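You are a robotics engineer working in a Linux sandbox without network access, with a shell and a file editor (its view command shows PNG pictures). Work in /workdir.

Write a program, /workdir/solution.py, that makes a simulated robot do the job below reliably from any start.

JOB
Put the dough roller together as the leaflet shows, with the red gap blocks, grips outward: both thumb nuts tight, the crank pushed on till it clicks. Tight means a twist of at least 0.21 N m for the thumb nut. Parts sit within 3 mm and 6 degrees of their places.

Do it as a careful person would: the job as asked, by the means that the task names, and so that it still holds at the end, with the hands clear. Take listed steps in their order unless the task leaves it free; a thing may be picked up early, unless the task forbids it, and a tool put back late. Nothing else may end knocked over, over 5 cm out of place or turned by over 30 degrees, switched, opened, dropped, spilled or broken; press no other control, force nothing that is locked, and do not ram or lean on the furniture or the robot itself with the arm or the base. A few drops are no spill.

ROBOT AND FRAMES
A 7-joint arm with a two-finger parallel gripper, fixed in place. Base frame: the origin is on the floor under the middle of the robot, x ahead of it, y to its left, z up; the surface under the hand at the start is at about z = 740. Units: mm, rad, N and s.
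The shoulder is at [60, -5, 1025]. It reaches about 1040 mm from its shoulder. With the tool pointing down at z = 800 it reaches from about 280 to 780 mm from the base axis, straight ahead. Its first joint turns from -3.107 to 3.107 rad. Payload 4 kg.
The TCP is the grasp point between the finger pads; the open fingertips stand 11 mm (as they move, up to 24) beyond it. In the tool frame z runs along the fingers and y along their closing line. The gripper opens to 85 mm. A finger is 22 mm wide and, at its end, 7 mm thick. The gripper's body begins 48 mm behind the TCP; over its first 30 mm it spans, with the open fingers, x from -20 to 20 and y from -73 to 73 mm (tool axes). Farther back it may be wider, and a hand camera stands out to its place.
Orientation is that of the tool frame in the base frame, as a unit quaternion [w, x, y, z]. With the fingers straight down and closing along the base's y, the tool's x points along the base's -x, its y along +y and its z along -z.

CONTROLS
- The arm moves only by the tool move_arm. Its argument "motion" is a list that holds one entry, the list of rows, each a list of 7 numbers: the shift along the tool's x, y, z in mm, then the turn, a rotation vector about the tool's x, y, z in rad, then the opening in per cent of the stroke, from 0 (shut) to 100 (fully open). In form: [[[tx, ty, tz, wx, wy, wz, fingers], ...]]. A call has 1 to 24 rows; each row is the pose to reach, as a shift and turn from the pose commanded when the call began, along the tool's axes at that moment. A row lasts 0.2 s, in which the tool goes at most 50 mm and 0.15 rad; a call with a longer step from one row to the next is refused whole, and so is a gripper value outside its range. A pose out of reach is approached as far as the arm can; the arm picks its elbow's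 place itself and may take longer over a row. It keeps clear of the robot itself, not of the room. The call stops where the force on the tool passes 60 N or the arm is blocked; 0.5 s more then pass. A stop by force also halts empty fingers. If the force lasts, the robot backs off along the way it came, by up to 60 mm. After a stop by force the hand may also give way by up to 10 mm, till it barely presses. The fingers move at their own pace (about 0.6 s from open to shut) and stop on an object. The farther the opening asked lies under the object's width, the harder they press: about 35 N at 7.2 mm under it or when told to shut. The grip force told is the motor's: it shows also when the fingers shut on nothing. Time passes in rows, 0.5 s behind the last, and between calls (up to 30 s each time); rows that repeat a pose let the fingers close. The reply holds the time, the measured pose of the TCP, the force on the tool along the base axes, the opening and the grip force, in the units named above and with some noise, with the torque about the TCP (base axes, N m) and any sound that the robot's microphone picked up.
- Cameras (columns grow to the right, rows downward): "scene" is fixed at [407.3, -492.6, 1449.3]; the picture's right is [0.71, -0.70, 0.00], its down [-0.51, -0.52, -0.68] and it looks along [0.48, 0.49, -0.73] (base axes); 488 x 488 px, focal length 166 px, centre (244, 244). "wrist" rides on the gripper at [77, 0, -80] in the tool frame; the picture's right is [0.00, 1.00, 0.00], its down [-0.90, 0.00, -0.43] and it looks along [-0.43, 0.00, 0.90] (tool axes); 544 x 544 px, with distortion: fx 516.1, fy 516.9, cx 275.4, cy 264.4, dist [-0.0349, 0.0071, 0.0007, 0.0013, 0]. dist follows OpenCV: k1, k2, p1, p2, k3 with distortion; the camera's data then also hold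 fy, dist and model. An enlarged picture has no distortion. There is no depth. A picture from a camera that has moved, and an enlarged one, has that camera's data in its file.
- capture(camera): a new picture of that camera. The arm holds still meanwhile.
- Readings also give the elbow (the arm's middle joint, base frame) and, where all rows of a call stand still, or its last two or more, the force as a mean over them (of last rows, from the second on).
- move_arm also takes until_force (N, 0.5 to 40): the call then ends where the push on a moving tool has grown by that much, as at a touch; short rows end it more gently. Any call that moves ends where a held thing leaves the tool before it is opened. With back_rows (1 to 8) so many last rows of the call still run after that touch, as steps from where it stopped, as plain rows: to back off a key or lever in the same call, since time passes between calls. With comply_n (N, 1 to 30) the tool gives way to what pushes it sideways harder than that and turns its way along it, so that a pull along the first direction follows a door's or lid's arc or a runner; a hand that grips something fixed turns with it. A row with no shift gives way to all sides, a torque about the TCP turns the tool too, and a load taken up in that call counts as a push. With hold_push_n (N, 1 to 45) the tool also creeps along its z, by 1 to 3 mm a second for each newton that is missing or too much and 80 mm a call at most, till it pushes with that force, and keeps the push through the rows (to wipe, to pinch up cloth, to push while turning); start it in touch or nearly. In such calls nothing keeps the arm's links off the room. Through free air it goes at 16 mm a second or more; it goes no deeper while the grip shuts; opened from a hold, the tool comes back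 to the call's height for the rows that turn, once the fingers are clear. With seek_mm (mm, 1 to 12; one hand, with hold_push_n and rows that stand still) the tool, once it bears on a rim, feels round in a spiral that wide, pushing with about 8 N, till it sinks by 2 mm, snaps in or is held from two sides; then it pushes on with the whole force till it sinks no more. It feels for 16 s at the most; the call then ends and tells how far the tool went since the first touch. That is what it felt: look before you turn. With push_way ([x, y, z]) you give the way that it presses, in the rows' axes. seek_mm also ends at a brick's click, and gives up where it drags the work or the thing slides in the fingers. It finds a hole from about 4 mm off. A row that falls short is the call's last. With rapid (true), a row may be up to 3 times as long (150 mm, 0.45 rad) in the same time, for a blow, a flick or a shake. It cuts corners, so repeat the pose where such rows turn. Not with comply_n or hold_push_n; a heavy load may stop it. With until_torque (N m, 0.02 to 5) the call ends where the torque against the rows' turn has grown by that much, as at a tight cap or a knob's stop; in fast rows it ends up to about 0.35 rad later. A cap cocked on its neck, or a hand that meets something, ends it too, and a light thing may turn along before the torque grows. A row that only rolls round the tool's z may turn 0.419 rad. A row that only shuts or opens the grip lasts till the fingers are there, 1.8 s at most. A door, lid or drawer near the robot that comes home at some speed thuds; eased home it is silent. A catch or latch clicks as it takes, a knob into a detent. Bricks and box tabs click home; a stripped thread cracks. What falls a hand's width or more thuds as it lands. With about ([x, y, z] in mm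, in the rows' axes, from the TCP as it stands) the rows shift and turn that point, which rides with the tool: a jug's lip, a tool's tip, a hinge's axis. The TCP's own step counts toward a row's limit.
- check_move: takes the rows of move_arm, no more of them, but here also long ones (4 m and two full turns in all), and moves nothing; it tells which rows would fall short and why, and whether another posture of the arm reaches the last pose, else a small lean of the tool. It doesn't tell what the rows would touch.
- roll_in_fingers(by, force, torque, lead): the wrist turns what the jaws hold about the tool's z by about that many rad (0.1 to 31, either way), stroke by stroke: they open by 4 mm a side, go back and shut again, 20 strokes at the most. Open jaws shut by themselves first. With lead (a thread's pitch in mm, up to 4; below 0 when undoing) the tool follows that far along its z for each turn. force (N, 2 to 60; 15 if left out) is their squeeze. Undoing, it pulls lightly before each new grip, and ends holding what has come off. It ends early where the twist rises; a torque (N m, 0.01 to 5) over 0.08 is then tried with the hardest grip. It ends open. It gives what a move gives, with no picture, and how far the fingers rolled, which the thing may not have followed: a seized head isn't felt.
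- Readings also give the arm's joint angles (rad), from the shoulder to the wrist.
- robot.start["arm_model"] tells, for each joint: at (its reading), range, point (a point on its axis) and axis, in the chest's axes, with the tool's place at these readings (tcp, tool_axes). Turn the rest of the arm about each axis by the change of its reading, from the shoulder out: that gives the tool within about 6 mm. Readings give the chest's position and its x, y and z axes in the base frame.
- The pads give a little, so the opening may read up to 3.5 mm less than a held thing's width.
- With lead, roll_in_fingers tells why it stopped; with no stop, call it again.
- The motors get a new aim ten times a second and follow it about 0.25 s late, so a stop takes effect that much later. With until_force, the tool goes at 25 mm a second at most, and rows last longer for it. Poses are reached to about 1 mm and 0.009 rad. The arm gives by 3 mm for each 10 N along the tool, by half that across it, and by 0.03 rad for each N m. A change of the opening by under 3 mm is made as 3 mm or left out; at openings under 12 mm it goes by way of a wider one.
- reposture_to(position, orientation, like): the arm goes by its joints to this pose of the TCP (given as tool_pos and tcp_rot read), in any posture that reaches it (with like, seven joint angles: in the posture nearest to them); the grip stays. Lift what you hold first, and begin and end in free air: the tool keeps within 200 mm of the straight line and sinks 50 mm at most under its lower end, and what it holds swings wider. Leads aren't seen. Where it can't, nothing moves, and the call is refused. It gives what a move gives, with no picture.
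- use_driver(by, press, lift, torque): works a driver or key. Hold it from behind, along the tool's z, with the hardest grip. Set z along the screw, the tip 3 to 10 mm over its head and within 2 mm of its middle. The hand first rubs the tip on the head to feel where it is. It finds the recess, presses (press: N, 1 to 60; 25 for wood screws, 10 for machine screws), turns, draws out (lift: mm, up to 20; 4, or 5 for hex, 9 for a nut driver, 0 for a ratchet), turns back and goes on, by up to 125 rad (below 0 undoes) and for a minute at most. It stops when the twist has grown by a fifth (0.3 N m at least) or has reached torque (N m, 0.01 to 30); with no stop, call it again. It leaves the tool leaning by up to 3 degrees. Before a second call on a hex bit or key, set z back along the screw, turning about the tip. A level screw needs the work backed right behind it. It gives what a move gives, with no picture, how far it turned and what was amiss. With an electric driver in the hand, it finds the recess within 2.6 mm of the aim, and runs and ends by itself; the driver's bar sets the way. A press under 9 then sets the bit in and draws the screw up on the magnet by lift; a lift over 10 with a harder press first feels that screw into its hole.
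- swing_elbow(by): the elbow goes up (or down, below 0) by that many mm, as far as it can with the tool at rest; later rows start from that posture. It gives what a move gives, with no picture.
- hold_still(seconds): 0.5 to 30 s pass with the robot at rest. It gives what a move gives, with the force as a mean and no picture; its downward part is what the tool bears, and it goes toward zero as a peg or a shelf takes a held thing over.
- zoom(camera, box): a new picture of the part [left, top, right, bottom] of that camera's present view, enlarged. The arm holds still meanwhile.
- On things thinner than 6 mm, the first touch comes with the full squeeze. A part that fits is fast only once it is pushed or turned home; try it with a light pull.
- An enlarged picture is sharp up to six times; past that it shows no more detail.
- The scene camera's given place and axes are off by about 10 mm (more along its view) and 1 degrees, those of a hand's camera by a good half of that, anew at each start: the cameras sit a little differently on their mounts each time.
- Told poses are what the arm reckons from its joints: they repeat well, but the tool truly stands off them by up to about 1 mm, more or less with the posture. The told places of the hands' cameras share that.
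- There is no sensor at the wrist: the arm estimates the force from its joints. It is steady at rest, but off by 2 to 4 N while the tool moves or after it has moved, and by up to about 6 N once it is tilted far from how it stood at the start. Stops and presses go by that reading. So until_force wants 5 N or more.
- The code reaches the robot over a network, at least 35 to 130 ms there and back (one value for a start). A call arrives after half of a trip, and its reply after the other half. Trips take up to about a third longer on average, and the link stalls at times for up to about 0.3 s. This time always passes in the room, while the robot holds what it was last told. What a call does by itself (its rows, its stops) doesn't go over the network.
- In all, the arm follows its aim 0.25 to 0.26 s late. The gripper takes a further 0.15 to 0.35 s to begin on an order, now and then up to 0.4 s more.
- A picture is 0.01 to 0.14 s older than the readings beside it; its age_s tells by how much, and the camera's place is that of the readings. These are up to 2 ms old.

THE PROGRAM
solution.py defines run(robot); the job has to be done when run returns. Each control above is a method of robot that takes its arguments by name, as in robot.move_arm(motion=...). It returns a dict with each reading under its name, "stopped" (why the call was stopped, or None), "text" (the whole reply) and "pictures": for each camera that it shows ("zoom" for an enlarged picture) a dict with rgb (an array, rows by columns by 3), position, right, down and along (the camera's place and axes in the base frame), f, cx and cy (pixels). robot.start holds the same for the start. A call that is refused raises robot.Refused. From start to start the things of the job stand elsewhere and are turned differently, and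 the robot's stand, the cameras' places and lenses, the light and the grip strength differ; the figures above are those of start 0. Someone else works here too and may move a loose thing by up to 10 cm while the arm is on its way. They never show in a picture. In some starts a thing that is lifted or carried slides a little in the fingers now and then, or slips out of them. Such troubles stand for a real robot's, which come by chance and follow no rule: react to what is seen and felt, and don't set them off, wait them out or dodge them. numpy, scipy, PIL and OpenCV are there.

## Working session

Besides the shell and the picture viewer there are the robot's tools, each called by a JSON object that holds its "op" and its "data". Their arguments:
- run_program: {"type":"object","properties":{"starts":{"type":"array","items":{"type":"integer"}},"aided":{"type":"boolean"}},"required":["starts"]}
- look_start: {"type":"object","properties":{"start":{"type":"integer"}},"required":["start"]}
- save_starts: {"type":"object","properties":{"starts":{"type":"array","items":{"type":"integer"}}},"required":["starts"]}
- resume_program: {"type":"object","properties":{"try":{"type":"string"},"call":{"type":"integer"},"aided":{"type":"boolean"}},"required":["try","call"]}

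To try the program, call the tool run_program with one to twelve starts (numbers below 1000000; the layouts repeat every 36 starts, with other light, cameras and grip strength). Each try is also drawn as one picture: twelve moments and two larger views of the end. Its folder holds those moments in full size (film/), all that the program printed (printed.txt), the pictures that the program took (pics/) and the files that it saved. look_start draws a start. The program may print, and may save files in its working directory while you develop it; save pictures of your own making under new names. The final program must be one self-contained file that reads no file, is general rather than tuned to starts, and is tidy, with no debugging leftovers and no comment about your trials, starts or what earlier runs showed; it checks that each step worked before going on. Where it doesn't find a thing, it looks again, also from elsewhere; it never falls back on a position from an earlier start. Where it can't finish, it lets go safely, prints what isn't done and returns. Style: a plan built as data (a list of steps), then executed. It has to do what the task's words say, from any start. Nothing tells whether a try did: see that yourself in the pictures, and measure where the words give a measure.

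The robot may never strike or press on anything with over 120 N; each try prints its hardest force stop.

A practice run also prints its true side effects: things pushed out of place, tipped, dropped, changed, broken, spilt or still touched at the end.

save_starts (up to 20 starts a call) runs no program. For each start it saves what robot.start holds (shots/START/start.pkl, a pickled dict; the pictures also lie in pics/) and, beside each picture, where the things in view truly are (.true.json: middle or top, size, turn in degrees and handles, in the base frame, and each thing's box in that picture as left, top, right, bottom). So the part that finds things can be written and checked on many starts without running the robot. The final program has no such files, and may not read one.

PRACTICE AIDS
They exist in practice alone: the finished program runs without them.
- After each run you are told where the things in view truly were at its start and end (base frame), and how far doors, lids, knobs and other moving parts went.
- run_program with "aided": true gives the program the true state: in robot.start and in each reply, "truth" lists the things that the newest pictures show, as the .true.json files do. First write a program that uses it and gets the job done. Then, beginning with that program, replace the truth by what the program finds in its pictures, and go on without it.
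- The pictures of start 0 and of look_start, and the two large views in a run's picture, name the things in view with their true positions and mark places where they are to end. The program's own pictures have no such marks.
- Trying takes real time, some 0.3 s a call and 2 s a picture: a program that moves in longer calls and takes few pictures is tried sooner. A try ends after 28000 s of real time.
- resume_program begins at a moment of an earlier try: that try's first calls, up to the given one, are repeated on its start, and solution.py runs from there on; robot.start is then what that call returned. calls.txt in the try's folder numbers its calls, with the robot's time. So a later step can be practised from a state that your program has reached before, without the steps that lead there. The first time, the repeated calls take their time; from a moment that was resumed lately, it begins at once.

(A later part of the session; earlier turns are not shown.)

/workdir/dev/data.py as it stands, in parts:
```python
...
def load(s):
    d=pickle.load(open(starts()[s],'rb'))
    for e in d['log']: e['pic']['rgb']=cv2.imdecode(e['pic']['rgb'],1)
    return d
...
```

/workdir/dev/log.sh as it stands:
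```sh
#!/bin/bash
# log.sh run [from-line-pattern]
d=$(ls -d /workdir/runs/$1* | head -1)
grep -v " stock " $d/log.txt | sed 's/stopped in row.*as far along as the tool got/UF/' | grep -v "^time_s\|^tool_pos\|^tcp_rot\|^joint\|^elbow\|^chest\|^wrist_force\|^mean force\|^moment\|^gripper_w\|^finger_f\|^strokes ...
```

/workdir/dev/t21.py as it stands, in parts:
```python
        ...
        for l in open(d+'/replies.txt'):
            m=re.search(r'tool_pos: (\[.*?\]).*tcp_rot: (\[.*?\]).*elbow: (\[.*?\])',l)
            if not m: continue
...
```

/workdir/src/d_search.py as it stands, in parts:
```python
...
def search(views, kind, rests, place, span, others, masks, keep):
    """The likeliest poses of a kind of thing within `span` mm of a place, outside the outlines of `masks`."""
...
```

View /workdir/runs/024_start98/film.png

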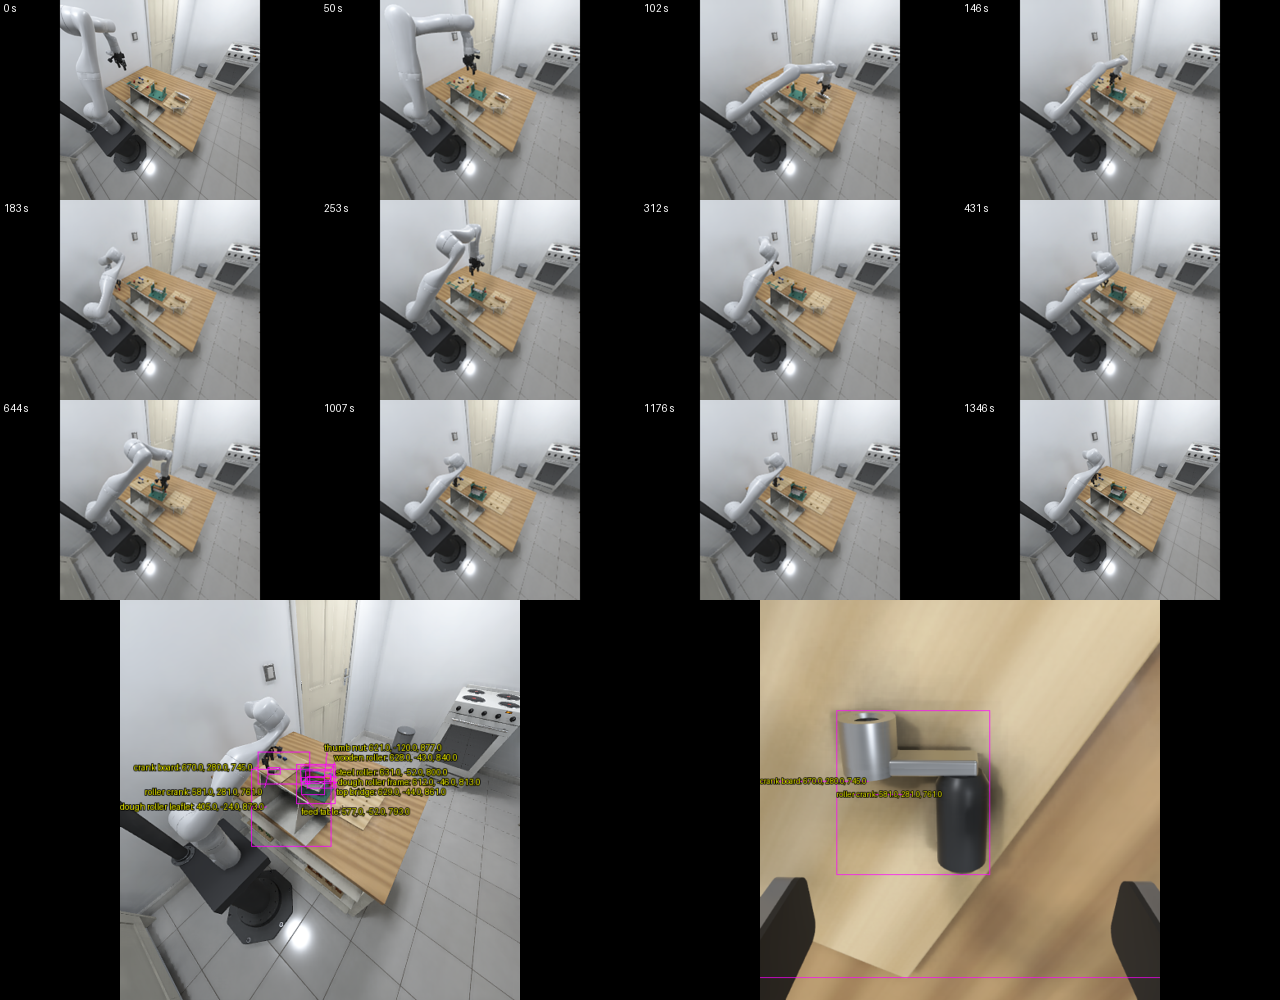

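```bash
cd /workdir; cat > /tmp/flip.py <<'E'
import re,glob,sys,numpy as np
for f in sorted(glob.glob('runs/02[0-4]*/replies.txt')):
    js=[]
    for l in open(f):
        m=re.search(r'joint angles: \[([^\]]*)\]',l)
        if m: js.append((int(l.split()[0]),np.array(eval(m.group(1)))))
    if not js: continue
    J=np.array([j for _,j in js])
    neg=[n for n,j in js if j[5]<0]
    print(f.split('/')[1], 'j3 %.2f %.2f j5 %.2f %.2f j6 %.2f %.2f j4 min %.2f'%(J[:,2].min(),J[:,2].max(),J[:,4].min(),J[:,4].max(),J[:,5].min(),J[:,5].max(),J[:,3].min()), 'neg',neg[:1],len(neg))
E
python /tmp/flip.py
```

```text
020_start36 j3 -0.81 0.29 j5 -0.33 0.65 j6 0.72 1.79 j4 min 0.43 neg [] 0
020_start38 j3 -0.67 1.00 j5 -0.98 0.77 j6 0.25 1.94 j4 min 0.29 neg [] 0
020_start41 j3 -0.53 0.43 j5 -0.48 0.54 j6 0.71 1.82 j4 min 0.37 neg [] 0
020_start43 j3 -1.05 0.96 j5 -0.62 0.87 j6 0.55 1.80 j4 min 0.28 neg [] 0
020_start52 j3 0.12 1.40 j5 -0.99 0.26 j6 0.72 1.82 j4 min 0.36 neg [] 0
020_start58 j3 -1.19 0.21 j5 -0.31 1.38 j6 0.67 1.81 j4 min 0.23 neg [] 0
021_start72 j3 -0.52 1.21 j5 -0.75 0.84 j6 0.28 1.93 j4 min 0.33 neg [] 0
021_start77 j3 -0.72 0.97 j5 -0.89 0.46 j6 0.46 1.91 j4 min 0.33 neg [] 0
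021_start78 j3 -0.93 0.79 j5 -0.53 0.69 j6 -0.48 1.87 j4 min 0.38 neg [122] 13
021_start80 j3 -0.82 0.96 j5 -0.61 0.65 j6 -0.36 1.89 j4 min 0.21 neg [431] 7
021_start84 j3 -1.79 0.60 j5 -0.74 1.46 j6 -0.41 1.94 j4 min 0.21 neg [359] 17
021_start86 j3 -1.05 1.29 j5 -0.77 0.73 j6 0.39 1.80 j4 min 0.31 neg [] 0
021_start88 j3 -0.81 1.07 j5 -0.63 0.62 j6 -0.11 1.99 j4 min 0.32 neg [129] 7
021_start94 j3 -1.02 1.22 j5 -1.15 0.82 j6 -0.00 1.79 j4 min 0.22 neg [206] 1
022_start78 j3 -0.99 0.85 j5 -1.39 0.52 j6 0.42 1.96 j4 min 0.21 neg [] 0
022_start80 j3 -0.76 1.03 j5 -0.72 0.62 j6 -0.23 1.93 j4 min 0.20 neg [407] 7
022_start84 j3 -0.76 0.72 j5 -1.05 0.65 j6 0.07 1.92 j4 min 0.21 neg [] 0
022_start86 j3 -1.06 1.27 j5 -0.76 0.60 j6 0.41 1.85 j4 min 0.20 neg [] 0
023_start116 j3 -1.13 0.95 j5 -0.61 0.87 j6 -0.20 1.91 j4 min 0.30 neg [334] 7
023_start130 j3 -1.50 1.49 j5 -1.34 1.25 j6 0.00 1.80 j4 min 0.21 neg [] 0
023_start89 j3 -1.11 1.24 j5 -0.78 0.90 j6 0.14 1.81 j4 min 0.44 neg [] 0
023_start90 j3 -1.03 0.83 j5 -1.01 0.56 j6 -0.30 1.90 j4 min 0.21 neg [233] 15
023_start91 j3 -1.81 0.08 j5 -0.28 0.76 j6 0.72 1.92 j4 min 0.34 neg [] 0
023_start92 j3 -1.02 1.04 j5 -0.82 0.88 j6 0.30 1.87 j4 min 0.31 neg [] 0
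023_start93 j3 -1.05 1.16 j5 -0.83 0.72 j6 0.42 1.87 j4 min 0.25 neg [] 0
023_start95 j3 -0.80 0.98 j5 -0.67 0.60 j6 -0.04 1.94 j4 min 0.23 neg [399] 2
023_start96 j3 -1.10 0.87 j5 -0.57 0.77 j6 0.56 1.85 j4 min 0.35 neg [] 0
023_start97 j3 -0.87 0.71 j5 -1.05 0.66 j6 0.14 1.92 j4 min 0.30 neg [] 0
024_start100 j3 -1.14 1.27 j5 -0.96 0.39 j6 -0.40 1.81 j4 min 0.33 neg [286] 7
024_start101 j3 -0.43 2.51 j5 -1.15 1.73 j6 0.55 2.01 j4 min 0.30 neg [] 0
024_start102 j3 -0.92 0.89 j5 -0.61 0.88 j6 -0.15 1.79 j4 min 0.33 neg [295] 6
024_start130 j3 -1.31 0.78 j5 -0.57 1.30 j6 0.05 1.82 j4 min 0.27 neg [] 0
024_start89 j3 -1.19 1.45 j5 -0.94 0.79 j6 -0.31 1.79 j4 min 0.31 neg [380] 7
024_start91 j3 -1.06 0.95 j5 -0.78 0.95 j6 0.32 1.93 j4 min 0.29 neg [] 0
024_start92 j3 -1.34 0.83 j5 -0.59 1.54 j6 0.49 1.86 j4 min 0.35 neg [] 0
024_start93 j3 -1.06 1.18 j5 -0.72 0.73 j6 0.41 1.85 j4 min 0.29 neg [] 0
024_start98 j3 -1.84 1.36 j5 -2.91 0.31 j6 -1.99 1.91 j4 min 0.30 neg [87] 329
024_start99 j3 -0.66 1.24 j5 -0.99 0.67 j6 0.47 1.90 j4 min 0.15 neg [] 0
```

```bash
cd /workdir; grep -v check_move runs/024_start98/replies.txt | grep "joint angles" | sed -E 's/tcp_rot.*joint angles/ja/; s/\| joints allow.*//; s/\| chest.*//; s/time_s: //; s/tool_pos: //; s/\{[^}]*\}//' | awk '$1>=70 && $1<=135' | cut -c1-200;  W=170 dev/log.sh 024_start98 | awk '$1>=60 && $1<=135'; echo; grep -v check_move runs/024_start101/replies.txt | grep "joint angles" | sed -E 's/tcp_rot.*joint angles/ja/; s/\| joints allow.*//; s/\| chest.*//; s/time_s: //; s/tool_pos: //; s/\{[^}]*\}//' | awk 'NR%14==0' | cut -c1-200
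```

```text
72 move_arm  138.2 | [674.9, 121.1, 922.2] | ja: [0.49, 0.932, 0.785, 0.949, -0.611, 1.452, -0.663] | elbow: [363.8, 153.9, 1272.0] 
78 move_arm  144.2 | [676.0, 118.9, 821.8] | ja: [0.079, 1.347, 0.51, 0.337, -0.859, 1.887, -0.717] | elbow: [469.9, 25.8, 1115.0] 
80 move_arm  145.6 | [675.2, 118.3, 820.5] | ja: [0.08, 1.344, 0.511, 0.354, -0.857, 1.88, -0.709] | elbow: [469.8, 26.8, 1116.9] 
81 move_arm  146.6 | [675.1, 118.3, 820.3] | ja: [0.08, 1.344, 0.511, 0.354, -0.857, 1.88, -0.709] | elbow: [469.8, 26.8, 1116.9] 
82 move_arm  149.6 | [656.3, 139.4, 772.6] | ja: [0.168, 1.316, 0.531, 0.607, -0.859, 1.717, -0.597] | elbow: [462.9, 62.2, 1128.0] 
83 move_arm  151.5 | [656.6, 139.4, 772.4] | ja: [0.162, 1.318, 0.527, 0.606, -0.862, 1.717, -0.602] | elbow: [464.1, 60.1, 1127.1] 
84 move_arm  152.9 | [657.0, 139.5, 793.1] | ja: [0.161, 1.292, 0.525, 0.595, -0.855, 1.747, -0.62] | elbow: [460.8, 59.2, 1137.9] 
86 move_arm  154.1 | [657.0, 139.3, 831.1] | ja: [0.154, 1.248, 0.52, 0.567, -0.843, 1.805, -0.654] | elbow: [455.9, 55.0, 1155.1] 
87 move_arm  159.3 | [369.3, 406.9, 802.9] | ja: [1.742, 1.033, 0.41, 1.819, -2.08, -0.819, 0.52] | elbow: [4.0, 358.0, 1238.0] 
88 move_arm  160.1 | [368.2, 405.9, 791.2] | ja: [1.756, 1.061, 0.426, 1.827, -2.07, -0.787, 0.49] | elbow: [-2.1, 363.0, 1228.1] 
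90 move_arm  162.6 | [368.8, 407.2, 770.0] | ja: [1.721, 1.086, 0.394, 1.799, -2.08, -0.777, 0.499] | elbow: [9.8, 370.0, 1219.0] 
91 move_arm  164.0 | [368.6, 407.1, 769.9] | ja: [1.721, 1.087, 0.394, 1.799, -2.082, -0.777, 0.499] | elbow: [9.8, 370.0, 1219.0] 
92 move_arm  165.3 | [321.6, 415.2, 797.6] | ja: [1.782, 1.014, 0.333, 1.796, -2.152, -0.894, 0.543] | elbow: [-9.0, 352.3, 1245.1] 
93 move_arm  167.3 | [321.6, 415.2, 797.6] | ja: [1.782, 1.014, 0.333, 1.796, -2.154, -0.894, 0.543] | elbow: [-9.0, 352.3, 1245.1] 
95 move_arm  170.1 | [422.4, 374.6, 926.4] | ja: [0.588, 0.634, -0.361, 1.407, -2.913, -1.141, 1.475] | elbow: [269.1, 133.0, 1365.0] 
98 move_arm  173.3 | [416.6, 434.6, 926.0] | ja: [0.487, 0.846, -0.848, 1.22, -2.525, -1.333, 2.726] | elbow: [338.9, 140.0, 1307.0] 
104 move_arm  177.4 | [396.9, 432.2, 832.9] | ja: [0.522, 1.101, -1.014, 1.203, -2.258, -1.452, 3.061] | elbow: [386.9, 178.1, 1219.9] 
106 move_arm  179.1 | [396.1, 431.4, 832.8] | ja: [0.52, 1.098, -1.012, 1.208, -2.262, -1.449, 3.051] | elbow: [386.8, 177.9, 1221.2] 
107 move_arm  180.0 | [396.1, 431.4, 832.7] | ja: [0.52, 1.098, -1.012, 1.208, -2.262, -1.449, 3.051] | elbow: [386.8, 177.9, 1221.2] 
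108 move_arm  182.8 | [393.4, 422.7, 778.4] | ja: [0.504, 1.162, -0.984, 1.285, -2.206, -1.347, 3.012] | elbow: [399.9, 178.8, 1196.9] 
109 move_arm  184.4 | [393.7, 422.6, 778.8] | ja: [0.503, 1.159, -0.984, 1.292, -2.203, -1.34, 3.009] | elbow: [400.0, 177.1, 1198.2] 
110 move_arm  185.7 | [393.8, 422.3, 798.5] | ja: [0.497, 1.131, -1.0, 1.283, -2.22, -1.372, 3.018] | elbow: [396.8, 174.1, 1209.2] 
112 move_arm  186.8 | [394.2, 422.3, 810.9] | ja: [0.496, 1.115, -1.011, 1.272, -2.232, -1.395, 3.026] | elbow: [394.2, 170.9, 1213.9] 
113 move_arm  189.9 | [521.3, 138.7, 906.7] | ja: [-0.237, 0.754, -0.911, 1.529, -2.557, -1.199, 2.335] | elbow: [335.0, -74.1, 1334.9] 
114 move_arm  192.9 | [647.1, -143.0, 948.0] | ja: [-0.572, 0.953, -0.74, 0.853, -2.731, -1.534, 1.775] | elbow: [342.1, -190.0, 1271.9] 
115 move_arm  193.9 | [644.4, -143.8, 904.0] | ja: [-0.597, 0.983, -0.742, 0.955, -2.709, -1.421, 1.761] | elbow: [344.1, -201.0, 1262.1] 
117 move_arm  195.1 | [646.8, -144.4, 905.4] | ja: [-0.592, 0.991, -0.742, 0.929, -2.712, -1.44, 1.759] | elbow: [345.9, -201.0, 1259.0] 
118 move_arm  198.2 | [645.6, -144.6, 843.8] | ja: [-0.604, 1.049, -0.712, 1.021, -2.695, -1.3, 1.758] | elbow: [354.9, -212.0, 1237.9] 
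119 move_arm  200.2 | [645.6, -144.6, 843.9] | ja: [-0.604, 1.047, -0.712, 1.023, -2.695, -1.3, 1.754] | elbow: [353.9, -211.0, 1239.1] 
120 move_arm  201.6 | [647.8, -153.4, 895.0] | ja: [-0.604, 1.009, -0.738, 0.927, -2.705, -1.428, 1.775] | elbow: [347.0, -207.0, 1252.0] 
121 move_arm  203.3 | [648.0, -153.4, 895.4] | ja: [-0.602, 1.011, -0.738, 0.923, -2.705, -1.429, 1.775] | elbow: [348.0, -206.0, 1251.9] 
123 move_arm  205.4 | [657.9, -176.6, 1020.0] | ja: [-0.489, 0.901, -0.703, 0.67, -2.609, -1.684, 1.957] | elbow: [345.0, -159.9, 1289.9] 
130 move_arm  209.2 | [652.6, -99.9, 1025.6] | ja: [-0.682, 0.876, -1.299, 1.141, -2.187, -1.477, 3.067] | elbow: [301.2, -208.9, 1299.1] 
  67   131s c71 frame 0.69 [-0.3 -0.5 0.2 | -0.0 -0.0 0.2]
  67   131s c71 at seat? steel roller 0.80 0.24 0.61
  67   131s c71 STEP red gap block into its slot, grip outward, crank side 
  73   138s c73 inspect red block 0.83 <636.0 160.4 751.1 yaw46 tilt90>
  76   138s c76 plan red block site 4 width 32.00 cost 35.46 9.80 12.87 lean 30.15 60.00 roll -45.24 -94.43 early 2 open 50.00 50.00 tries 0 34 chain 2
  79   144s c76 before grasp 0.80 [-0.1 -0.4 -0.3 | 0.3 0.1 -0.3]
  83   152s c76 gripped 32.60 36.90 [0.2 -0.8 0.9] [-0.0 0.2 -0.7 | 0.1 0.1 -0.4]
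  84   153s c76 lifted 32.60 [-0.8 0.8 0.5]
  89   160s c76 in hand 0.89 [0.3 0.2 0.6 | 0.8 2.1 0.0] or 0.90
  90   163s c76 fed in -1.83 [-1.5 -1.4 2.6] UF
  99   173s c78 inspect red block 0.87 <390.4 403.2 741.2 yaw80 tilt1>
 102   173s c79 plan red block site 1 width 14 cost 0.00 3.22 4.06 lean 9.29 10.02 roll 26.57 -62.78 early 0 open 32 32 tries 0 9 chain 1
 105   177s c79 before grasp 0.88 [-0.2 0.0 -0.0 | -0.0 -0.3 0.1]
 109   184s c79 gripped 14.10 36.30 [-2.1 1.6 -0.1] [0.4 0.2 0.1 | 0.1 -0.1 0.2]
 110   186s c79 lifted 14.10 [-2.1 0.1 -1.0]
 116   194s c80 in hand 0.57 [-0.3 0.1 -0.1 | 0.4 0.6 -0.1] or 0.54
 116   194s c80 frame 0.69 [1.3 -0.4 0.1 | -0.0 -0.0 -0.0]
 118   198s c80 fed in 0.38 [-4.8 -0.5 6.8] None
 131   209s c80 frame 0.68 [0.3 0.2 -0.1 | -0.0 -0.0 -0.0]
 131   209s c81 at seat? red block 0.75 -0.32 0.40
 131   209s c81 STEP red gap block into its slot, grip outward, other side 

37 move_arm  86.4 | [658.1, -334.1, 941.8] | ja: [2.204, -1.049, 1.984, 0.962, 0.993, 1.372, -0.927] | elbow: [286.0, -283.2, 1239.9] 
59 move_arm  116.2 | [563.7, -14.3, 868.7] | ja: [2.597, -0.995, 1.995, 1.468, 0.965, 1.45, -1.351] | elbow: [366.9, -169.0, 1259.0] 
87 move_arm  153.2 | [475.7, 38.0, 904.5] | ja: [2.433, -0.726, 1.808, 1.979, 0.995, 1.131, -1.698] | elbow: [277.1, -168.9, 1343.8] 
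294 move_arm  241.7 | [644.5, 365.4, 823.8] | ja: [3.058, -1.14, 2.025, 1.637, 1.726, 0.75, -1.133] | elbow: [440.0, -17.0, 1206.1] 
422 move_arm  315.6 | [578.1, 0.9, 1198.5] | ja: [0.531, 0.513, 1.143, 0.908, -0.56, 1.789, 0.34] | elbow: [246.8, 98.9, 1387.8] 
451 move_arm  364.7 | [643.4, -87.1, 905.6] | ja: [-0.028, 1.136, 0.824, 0.59, -0.796, 1.922, -0.208] | elbow: [443.0, -17.9, 1198.0] 
479 move_arm  400.8 | [589.7, -316.9, 780.2] | ja: [0.002, 1.187, 1.119, 1.257, -0.963, 1.182, -0.606] | elbow: [451.9, -8.1, 1176.9] 
502 move_arm  431.1 | [499.8, 361.3, 922.4] | ja: [1.131, 0.845, 0.941, 1.246, -0.668, 1.365, -0.527] | elbow: [203.1, 283.8, 1300.3] 
524 move_arm  461.4 | [558.1, -24.9, 940.0] | ja: [0.541, 0.723, 1.068, 1.501, -0.646, 1.309, -0.056] | elbow: [307.1, 138.1, 1337.1] 
552 move_arm  491.5 | [510.5, 36.8, 919.1] | ja: [0.478, 0.508, 0.593, 1.698, -0.321, 1.037, 1.333] | elbow: [246.9, 90.0, 1391.1] 
580 move_arm  695.9 | [761.3, 207.9, 823.3] | ja: [0.302, 1.292, 0.119, 0.304, -0.115, 1.508, 0.054] | elbow: [448.0, 114.9, 1139.8] 
596 roll_in_fingers  901.5 | [605.7, -84.4, 900.4] | ja: [-0.152, 0.695, 0.003, 1.332, 0.005, 1.114, 0.086] | elbow: [324.9, -45.9, 1348.0] 
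624 move_arm  934.6 | [437.4, -358.4, 885.3] | ja: [-0.621, 0.738, 0.384, 1.358, -0.386, 1.241, -0.574] | elbow: [287.8, -170.9, 1335.1] 
651 move_arm  969.1 | [546.5, 316.1, 882.1] | ja: [0.574, 0.78, 0.002, 1.225, 0.0, 1.138, -0.529] | elbow: [311.1, 156.2, 1324.0] 
668 move_arm  993.6 | [437.1, 20.8, 872.7] | ja: [0.192, 0.394, 0.18, 2.007, -0.096, 0.74, -0.599] | elbow: [221.0, 26.0, 1413.0] 
```

```bash
cd /workdir; python - <<'E'
import pickle,glob
f=sorted(glob.glob('shots/*/start.pkl'))[0]
s=pickle.load(open(f,'rb')); print(f,s.keys())
import pprint; pprint.pprint(s['arm_model'],width=200); print(s['joint angles'], s['elbow'], s['tool_pos'])
E
grep -l "swing_elbow\|reposture" runs/*/calls.txt | head
```

```text
shots/0/start.pkl dict_keys(['stopped', 'text', 'time_s', 'tool_pos', 'tcp_rot', 'wrist_force', 'moment', 'gripper_width', 'finger_force', 'joint angles', 'elbow', 'chest position', 'chest axes', 'pictures', 'arm_model'])
{'at': [0.00314, 0.28536, -0.64752, 1.47742, 0.17366, 1.43484, 2.48989],
 'axis': [[0.0, 0.0, 1.0], [-0.0031, 1.0, 0.0], [-0.2815, -0.0009, -0.9596], [-0.5813, 0.7958, 0.1698], [-0.7864, -0.603, 0.134], [-0.6087, 0.7934, -0.0015], [-0.0022, 0.0002, 1.0]],
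 'point': [[60.0, 0.0, -128.4], [60.0, -5.4, 0.0], [119.3, -11.6, 201.9], [174.8, -6.3, 404.8], [335.0, 124.5, 378.0], [418.2, 188.5, 363.8], [418.4, 188.6, 196.3]],
 'range': [[-3.05433, 3.05433], [-2.19911, 2.19911], [-3.05433, 3.05433], [0.03491, 2.53073], [-3.05433, 3.05433], [-2.04204, 2.04204], [-3.05433, 3.05433]],
 'slides': [False, False, False, False, False, False, False],
 'tcp': [418.7, 188.5, 54.3],
 'tool_axes': [[-1.0, -0.0028, -0.0021], [-0.0028, 1.0, -0.0002], [0.0022, -0.0002, -1.0]]}
[0.003, 0.286, -0.648, 1.477, 0.175, 1.435, 2.491] [175.0, -6.0, 1429.9] [418.6, 188.2, 1079.3]
runs/007_start9/calls.txt
```

```bash
cd /workdir; grep -n "swing_elbow\|reposture" runs/007_start9/calls.txt | cut -c1-250; grep -i "swing\|repost" runs/007_start9/printed.txt | cut -c1-300 | head; grep -v check_move runs/024_start101/replies.txt | grep "joint angles" | sed -E 's/tcp_rot.*joint angles/ja/; s/\| joints allow.*//; s/\| chest.*//; s/time_s: //; s/tool_pos: //; s/\{[^}]*\}//' | head -22 | cut -c1-200; grep -v check_move runs/024_start101/replies.txt | grep "joint angles" | sed -E 's/tcp_rot.*joint angles/ja/; s/\| joints allow.*//; s/\| chest.*//; s/time_s: //; s/tool_pos: //; s/\{[^}]*\}//' | awk '$1>=280 && $1<=425' | cut -c1-200; W=170 dev/log.sh 024_start101 | awk '$1>=80 && $1<=430'
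```

```text
5:5 4.5 s reposture_to
9:9 17.6 s reposture_to
14:14 23.6 s reposture_to
18:18 37.4 s reposture_to
22:22 44.9 s reposture_to
27:27 52.8 s reposture_to
32:32 68.0 s reposture_to
36:36 75.0 s reposture_to
41:41 81.6 s reposture_to
46:46 90.7 s reposture_to
51:51 101.5 s reposture_to
56:56 122.1 s reposture_to
60:60 131.6 s reposture_to
65:65 151.3 s reposture_to
69:69 165.0 s reposture_to
74:74 179.7 s reposture_to
78:78 193.4 s reposture_to
83:83 210.7 s reposture_to
87:87 227.7 s reposture_to
2 move_arm  3.2 | [440.1, 312.2, 1142.9] | ja: [0.887, 0.354, 0.325, 1.127, -0.117, 1.567, 0.941] | elbow: [158.2, 111.1, 1419.1] 
3 move_arm  6.2 | [578.5, 276.9, 1198.7] | ja: [0.649, 0.606, 0.56, 0.578, -0.408, 1.805, -0.356] | elbow: [256.9, 140.9, 1369.1] 
6 move_arm  8.3 | [552.5, 279.8, 1160.2] | ja: [1.415, 0.218, 0.908, 1.559, 0.14, 0.794, -0.686] | elbow: [82.9, 93.9, 1435.0] 
9 move_arm  10.8 | [551.7, 0.5, 1160.1] | ja: [1.288, -0.182, 1.115, 1.792, 0.347, 0.75, -0.291] | elbow: [49.2, -69.9, 1439.9] 
12 move_arm  13.5 | [578.6, 1.4, 1198.3] | ja: [2.606, -0.529, 2.047, 0.911, 0.557, 1.756, -0.302] | elbow: [246.2, -92.9, 1391.1] 
15 move_arm  15.9 | [577.4, -277.3, 1199.1] | ja: [2.342, -0.695, 2.101, 0.576, 0.757, 1.861, 0.284] | elbow: [255.9, -180.0, 1351.0] 
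18 move_arm  18.0 | [553.8, -278.0, 1160.2] | ja: [1.445, -0.618, 1.466, 1.567, 0.712, 0.929, 0.056] | elbow: [41.0, -238.0, 1370.9] 
21 move_arm  32.9 | [643.3, 31.5, 1072.7] | ja: [2.808, -0.876, 1.958, 0.78, 0.829, 1.826, 0.106] | elbow: [366.0, -91.0, 1299.1] 
24 move_arm  36.4 | [613.2, -82.2, 1073.5] | ja: [2.59, -0.738, 2.217, 0.918, 0.571, 1.698, -1.21] | elbow: [305.8, -133.1, 1340.1] 
27 move_arm  39.9 | [499.9, -48.6, 1073.2] | ja: [2.55, -0.354, 2.512, 1.408, 0.208, 1.443, -2.669] | elbow: [187.1, -65.0, 1421.2] 
30 move_arm  44.8 | [516.9, 9.3, 1074.0] | ja: [2.423, -0.572, 1.911, 1.365, 0.531, 1.562, -0.668] | elbow: [237.0, -136.0, 1381.9] 
31 move_arm  49.0 | [532.9, 62.8, 1074.1] | ja: [2.56, -0.864, 1.489, 1.288, 0.892, 1.813, 1.255] | elbow: [330.0, -163.9, 1302.9] 
34 move_arm  82.2 | [684.6, -280.2, 937.1] | ja: [2.499, -1.215, 1.84, 0.463, 1.176, 1.77, 1.276] | elbow: [381.8, -224.0, 1178.0] 
37 move_arm  86.4 | [658.1, -334.1, 941.8] | ja: [2.204, -1.049, 1.984, 0.962, 0.993, 1.372, -0.927] | elbow: [286.0, -283.2, 1239.9] 
43 move_arm  91.2 | [664.6, -326.5, 837.0] | ja: [2.381, -1.25, 2.143, 0.663, 0.932, 1.508, -1.464] | elbow: [359.1, -262.9, 1163.0] 
45 move_arm  92.7 | [664.2, -326.0, 837.0] | ja: [2.37, -1.243, 2.14, 0.693, 0.934, 1.489, -1.466] | elbow: [355.0, -265.0, 1166.0] 
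46 move_arm  93.8 | [664.3, -326.0, 836.8] | ja: [2.37, -1.243, 2.14, 0.693, 0.934, 1.489, -1.466] | elbow: [355.0, -265.0, 1166.0] 
47 move_arm  96.6 | [665.0, -326.2, 782.5] | ja: [2.361, -1.311, 2.154, 0.728, 0.956, 1.41, -1.494] | elbow: [359.1, -274.0, 1137.9] 
48 move_arm  98.6 | [665.0, -326.0, 782.6] | ja: [2.36, -1.311, 2.152, 0.73, 0.956, 1.408, -1.494] | elbow: [359.1, -275.0, 1138.1] 
49 move_arm  100.0 | [664.4, -325.5, 802.2] | ja: [2.363, -1.288, 2.143, 0.714, 0.948, 1.443, -1.487] | elbow: [356.9, -272.1, 1147.1] 
51 move_arm  101.4 | [665.0, -325.8, 814.4] | ja: [2.368, -1.276, 2.138, 0.696, 0.944, 1.466, -1.478] | elbow: [358.0, -268.9, 1152.1] 
52 move_arm  105.1 | [559.2, -21.9, 940.1] | ja: [2.569, -0.906, 1.922, 1.389, 0.901, 1.583, -1.281] | elbow: [342.9, -166.0, 1289.1] 
294 move_arm  241.7 | [644.5, 365.4, 823.8] | ja: [3.058, -1.14, 2.025, 1.637, 1.726, 0.75, -1.133] | elbow: [440.0, -17.0, 1206.1] 
369 move_arm  258.6 | [539.4, 279.2, 1187.2] | ja: [2.974, -0.59, 1.67, 1.154, 0.897, 1.564, -1.065] | elbow: [288.0, -26.0, 1377.8] 
372 move_arm  260.3 | [552.2, 279.7, 1160.5] | ja: [2.838, -0.459, 1.677, 1.559, 1.089, 1.192, -1.351] | elbow: [235.9, -42.0, 1404.9] 
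375 move_arm  263.7 | [552.1, 1.4, 1160.0] | ja: [1.897, -0.654, 1.094, 1.787, 1.105, 1.215, -0.909] | elbow: [149.1, -235.0, 1361.9] 
378 move_arm  266.2 | [577.9, -1.0, 1198.2] | ja: [2.543, -0.693, 1.581, 0.913, 0.897, 1.899, -0.471] | elbow: [285.0, -139.1, 1353.0] 
381 move_arm  269.3 | [578.6, -274.9, 1199.3] | ja: [2.295, -0.791, 1.649, 0.604, 1.126, 1.957, 0.169] | elbow: [264.9, -212.8, 1324.9] 
384 move_arm  272.0 | [551.6, -279.4, 1159.8] | ja: [1.55, -0.878, 1.187, 1.557, 1.094, 1.213, -0.18] | elbow: [63.0, -320.3, 1298.0] 
403 move_arm  294.2 | [531.1, 406.6, 1018.4] | ja: [1.215, 0.567, 0.791, 1.405, -0.476, 0.922, 1.745] | elbow: [147.1, 213.0, 1376.9] 
406 move_arm  297.8 | [602.6, 342.6, 1027.7] | ja: [1.061, 0.742, 1.056, 1.169, -0.754, 1.26, 0.49] | elbow: [207.9, 248.0, 1331.0] 
407 move_arm  301.6 | [680.2, 273.3, 1037.9] | ja: [0.738, 0.935, 1.194, 0.733, -0.981, 1.632, -1.068] | elbow: [320.0, 222.8, 1268.9] 
410 move_arm  304.5 | [540.2, 241.2, 984.8] | ja: [1.325, 0.77, 1.553, 1.782, -1.148, 1.173, -1.574] | elbow: [144.2, 285.3, 1323.0] 
413 move_arm  308.8 | [579.4, 276.5, 1199.5] | ja: [0.768, 0.672, 1.068, 0.576, -0.78, 1.892, -0.239] | elbow: [257.9, 179.0, 1349.8] 
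416 move_arm  310.8 | [552.6, 279.1, 1160.5] | ja: [1.7, 0.639, 1.778, 1.567, -0.77, 0.997, 0.017] | elbow: [39.9, 254.8, 1359.0] 
419 move_arm  313.4 | [553.3, 1.5, 1158.6] | ja: [1.667, 0.25, 2.012, 1.785, -0.555, 0.843, 0.525] | elbow: [64.1, 110.0, 1431.0] 
422 move_arm  315.6 | [578.1, 0.9, 1198.5] | ja: [0.531, 0.513, 1.143, 0.908, -0.56, 1.789, 0.34] | elbow: [246.8, 98.9, 1387.8] 
425 move_arm  318.8 | [578.9, -275.5, 1197.4] | ja: [-0.159, 0.661, 1.054, 0.607, -0.684, 1.85, 0.752] | elbow: [318.1, -50.1, 1354.0] 
  81   144s c54 gripped 14.10 32.30 [-0.1 -0.7 0.9] [0.3 -0.0 0.6 | -0.1 0.2 0.1]
  82   146s c54 lifted 14.10 [-0.5 0.2 -3.6]
  88   153s c55 in hand 0.92 [-0.6 0.1 0.0 | 0.1 -0.1 -0.0] or 0.92
  88   153s c55 frame 0.81 [-0.8 0.2 0.1 | 0.0 -0.0 0.0]
  90   158s c55 fed in -0.32 [-0.6 -0.2 2.4] UF
  99   170s c55 frame 0.63 [1.1 -0.4 0.0 | -0.0 0.0 0.1]
  99   170s c56 at seat? red block 0.71 -0.54 0.45
  99   170s c56 STEP red gap block into its slot, grip outward, other side 
 189   202s c61 inspect red block 0.75 <679.7 387.7 741.2 yaw124 tilt4>
 292   202s c79 plan red block site 1 width 32.00 cost 8.36 8.10 14.16 lean 35.02 30.02 roll 2.48 -131.43 early 10 open 50.00 50.00 tries 25 91 chain 1
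 295   242s c79 before grasp 0.00 [0.0 -0.0 -0.0 | 0.0 0.0 -0.0]
 295   242s c79 TROUBLE the red block is no longer where it was <644.5 365.4 823.8 yaw33 tilt145>
 385   272s c93 inspect red block 0.12 <700.1 399.0 771.7 yaw-127 tilt105>
 429   321s c102 find again red block 0.71 <660.6 336.0 750.9 yaw127 tilt3>
```

```bash
cd /workdir; python - <<'E'
import pickle,glob,numpy as np
for k in range(36):
    try: s=pickle.load(open(f'shots/{k}/start.pkl','rb'))
    except Exception as e: print(k,e); continue
    print(k,s['tool_pos'],np.round(s['joint angles'],2), s['chest position'])
E
sed -n 1,80p src/a_geom.py
```

```text
0 [418.6, 188.2, 1079.3] [ 0.    0.29 -0.65  1.48  0.18  1.44  2.49] [0.1, -0.1, 1024.8]
1 [502.7, -206.2, 1012.6] [-0.03  0.5   0.66  1.39 -0.3   1.35 -2.44] [-0.0, 0.2, 1024.9]
2 [347.3, 300.4, 1045.4] [ 0.8   0.27 -0.01  1.55  0.    1.33  2.34] [-0.0, -0.1, 1024.8]
3 [425.0, 260.7, 1004.6] [ 0.37  0.4  -0.37  1.53  0.15  1.24  2.39] [-0.0, 0.0, 1024.9]
4 [500.3, -213.1, 1054.5] [-0.06  0.48  0.65  1.29 -0.28  1.47 -2.45] [-0.1, -0.0, 1024.7]
5 [456.3, 55.3, 1074.6] [-0.67  0.47 -1.26  1.49  0.44  1.5   2.56] [-0.0, -0.0, 1024.8]
6 [525.9, 15.5, 1018.6] [-0.63  0.69 -1.24  1.42  0.65  1.48  2.55] [-0.2, 0.0, 1024.7]
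7 [475.8, -98.1, 1019.3] [ 0.38  0.38  0.87  1.6  -0.3   1.3  -2.6 ] [-0.0, -0.1, 1024.9]
8 [330.8, -319.7, 1041.7] [-0.83  0.27  0.06  1.55 -0.02  1.32 -2.25] [0.1, 0.1, 1024.8]
9 [443.9, 119.3, 1085.7] [-0.44  0.39 -1.1   1.46  0.35  1.5   2.5 ] [0.1, -0.0, 1024.7]
10 [538.3, 75.6, 1019.0] [-0.39  0.63 -1.    1.35  0.52  1.43  2.56] [0.1, 0.1, 1024.8]
11 [388.9, -245.4, 1108.5] [-0.37  0.23  0.37  1.4  -0.08  1.52 -2.41] [-0.1, -0.1, 1024.8]
12 [457.1, -247.9, 1053.3] [-0.16  0.42  0.63  1.37 -0.24  1.43 -2.36] [0.1, -0.0, 1024.7]
13 [365.4, 279.2, 1083.2] [ 0.64  0.25 -0.13  1.45  0.03  1.44  2.37] [0.1, -0.1, 1024.7]
14 [324.2, -274.7, 1098.8] [-0.78  0.16  0.04  1.51 -0.    1.47 -2.33] [0.1, 0.1, 1025.1]
15 [470.6, 272.2, 1052.1] [ 0.39  0.47 -0.32  1.25  0.14  1.44  2.44] [0.1, -0.1, 1024.9]
16 [483.4, -210.8, 1048.5] [-0.04  0.44  0.67  1.37 -0.27  1.43 -2.44] [0.1, 0.1, 1024.6]
17 [398.8, -229.1, 1108.7] [-0.24  0.23  0.48  1.41 -0.11  1.52 -2.43] [-0.0, -0.2, 1024.8]
18 [297.0, 351.0, 1053.2] [ 0.94  0.28 -0.05  1.5   0.01  1.36  2.15] [-0.1, -0.1, 1024.8]
19 [448.2, -169.7, 1041.3] [ 0.15  0.34  0.79  1.55 -0.24  1.35 -2.48] [0.1, 0.1, 1024.8]
20 [419.2, 188.1, 1054.5] [-0.02  0.3  -0.68  1.54  0.19  1.36  2.47] [0.1, 0.1, 1024.9]
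21 [462.0, -177.0, 1054.2] [ 0.12  0.37  0.79  1.47 -0.26  1.41 -2.46] [0.0, 0.2, 1024.9]
22 [402.8, -325.3, 1015.7] [-0.7   0.41  0.1   1.43 -0.04  1.3  -2.34] [-0.1, 0.1, 1024.8]
23 [422.2, 205.2, 1025.4] [ 0.03  0.35 -0.68  1.58  0.23  1.29  2.4 ] [-0.0, -0.1, 1024.7]
24 [343.3, 305.8, 1024.0] [ 0.82  0.28 -0.    1.6   0.    1.26  2.32] [-0.1, 0.1, 1024.7]
25 [485.7, 243.8, 1036.2] [ 0.29  0.48 -0.38  1.3   0.18  1.4   2.48] [0.0, -0.2, 1024.8]
26 [394.5, 237.2, 1108.0] [ 0.49  0.24 -0.17  1.39  0.04  1.52  2.49] [0.1, 0.1, 1025.1]
27 [439.7, 136.8, 1049.9] [-0.32  0.37 -0.94  1.55  0.3   1.37  2.5 ] [0.1, 0.1, 1024.9]
28 [480.5, 154.3, 1012.0] [-0.12  0.45 -0.71  1.51  0.3   1.29  2.52] [0.1, 0.1, 1024.9]
29 [527.6, -128.6, 1020.0] [ 0.12  0.48  0.63  1.39 -0.28  1.36 -2.63] [0.0, -0.1, 1024.9]
30 [447.1, 108.0, 1109.1] [-0.45  0.37 -1.06  1.4   0.32  1.56  2.56] [0.1, 0.0, 1024.8]
31 [370.1, -273.4, 1100.7] [-0.56  0.24  0.22  1.41 -0.05  1.5  -2.36] [0.0, -0.0, 1024.8]
32 [452.1, 101.1, 1039.8] [-0.19  0.3  -0.58  1.58  0.17  1.31  2.72] [-0.1, 0.3, 1024.9]
33 [308.1, -292.8, 1088.8] [-0.87  0.17 -0.    1.53  0.    1.44 -2.27] [0.2, -0.0, 1024.8]
34 [184.9, 421.3, 1065.5] [ 1.27  0.31 -0.02  1.42  0.    1.41  1.86] [-0.1, -0.1, 1024.6]
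35 [489.2, -108.7, 1037.7] [ 0.29  0.39  0.8   1.5  -0.28  1.36 -2.62] [0.1, 0.0, 1024.9]
import itertools
from collections import namedtuple
from functools import cached_property, lru_cache

import cv2
import numpy as np
from scipy.spatial.transform import Rotation

X, Y, Z = np.eye(3)


# ---------------------------------------------------------------- poses (4 x 4, mm)

def unit(v):
    v = np.asarray(v, float)
    return v / np.maximum(np.linalg.norm(v, axis=-1, keepdims=True), 1e-12)


def pose(rot=np.eye(3), at=(0, 0, 0)):
    T = np.eye(4)
    T[:3, :3], T[:3, 3] = rot, at
    return T


def shift(*v):
    return pose(at=np.ravel(v))


def turn(axis, degrees):
    return pose(Rotation.from_rotvec(unit(axis) * np.radians(degrees)).as_matrix())


def spun(axis, step):
    return [turn(axis, a) for a in range(0, 360, step)]


def inv(T):
    return pose(T[:3, :3].T, -T[:3, :3].T @ T[:3, 3])


def apply(T, points):
    return np.asarray(points, float) @ T[:3, :3].T + T[:3, 3]


def rotvec(rot):
    return Rotation.from_matrix(rot[:3, :3]).as_rotvec()


def nudged(T, step):
    """T shifted by step[:3] and turned about its own origin by step[3:], in the outer axes."""
    return pose(Rotation.from_rotvec(step[3:]).as_matrix() @ T[:3, :3], T[:3, 3] + step[:3])


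def offset(A, B):
    """The step that nudges A onto B."""
    return np.r_[B[:3, 3] - A[:3, 3], rotvec(B[:3, :3] @ A[:3, :3].T)]


def gap(A, B):
    """Distance (mm) and angle (degrees) between two poses."""
    step = offset(A, B)
    return np.linalg.norm(step[:3]), np.degrees(np.linalg.norm(step[3:]))


def angle(a, b):
    return np.degrees(np.arccos(np.clip((unit(a) * unit(b)).sum(-1), -1, 1)))


def swing(a, b):
    """The least turn that takes direction a to direction b."""
    axis = np.cross(a, b)
    if np.linalg.norm(axis) < 1e-9:
        axis = np.cross(a, X if abs(a[0]) < 0.9 else Y)
    return turn(axis, angle(a, b))


def heading(v):
    return np.degrees(np.arctan2(v[..., 1], v[..., 0]))
```

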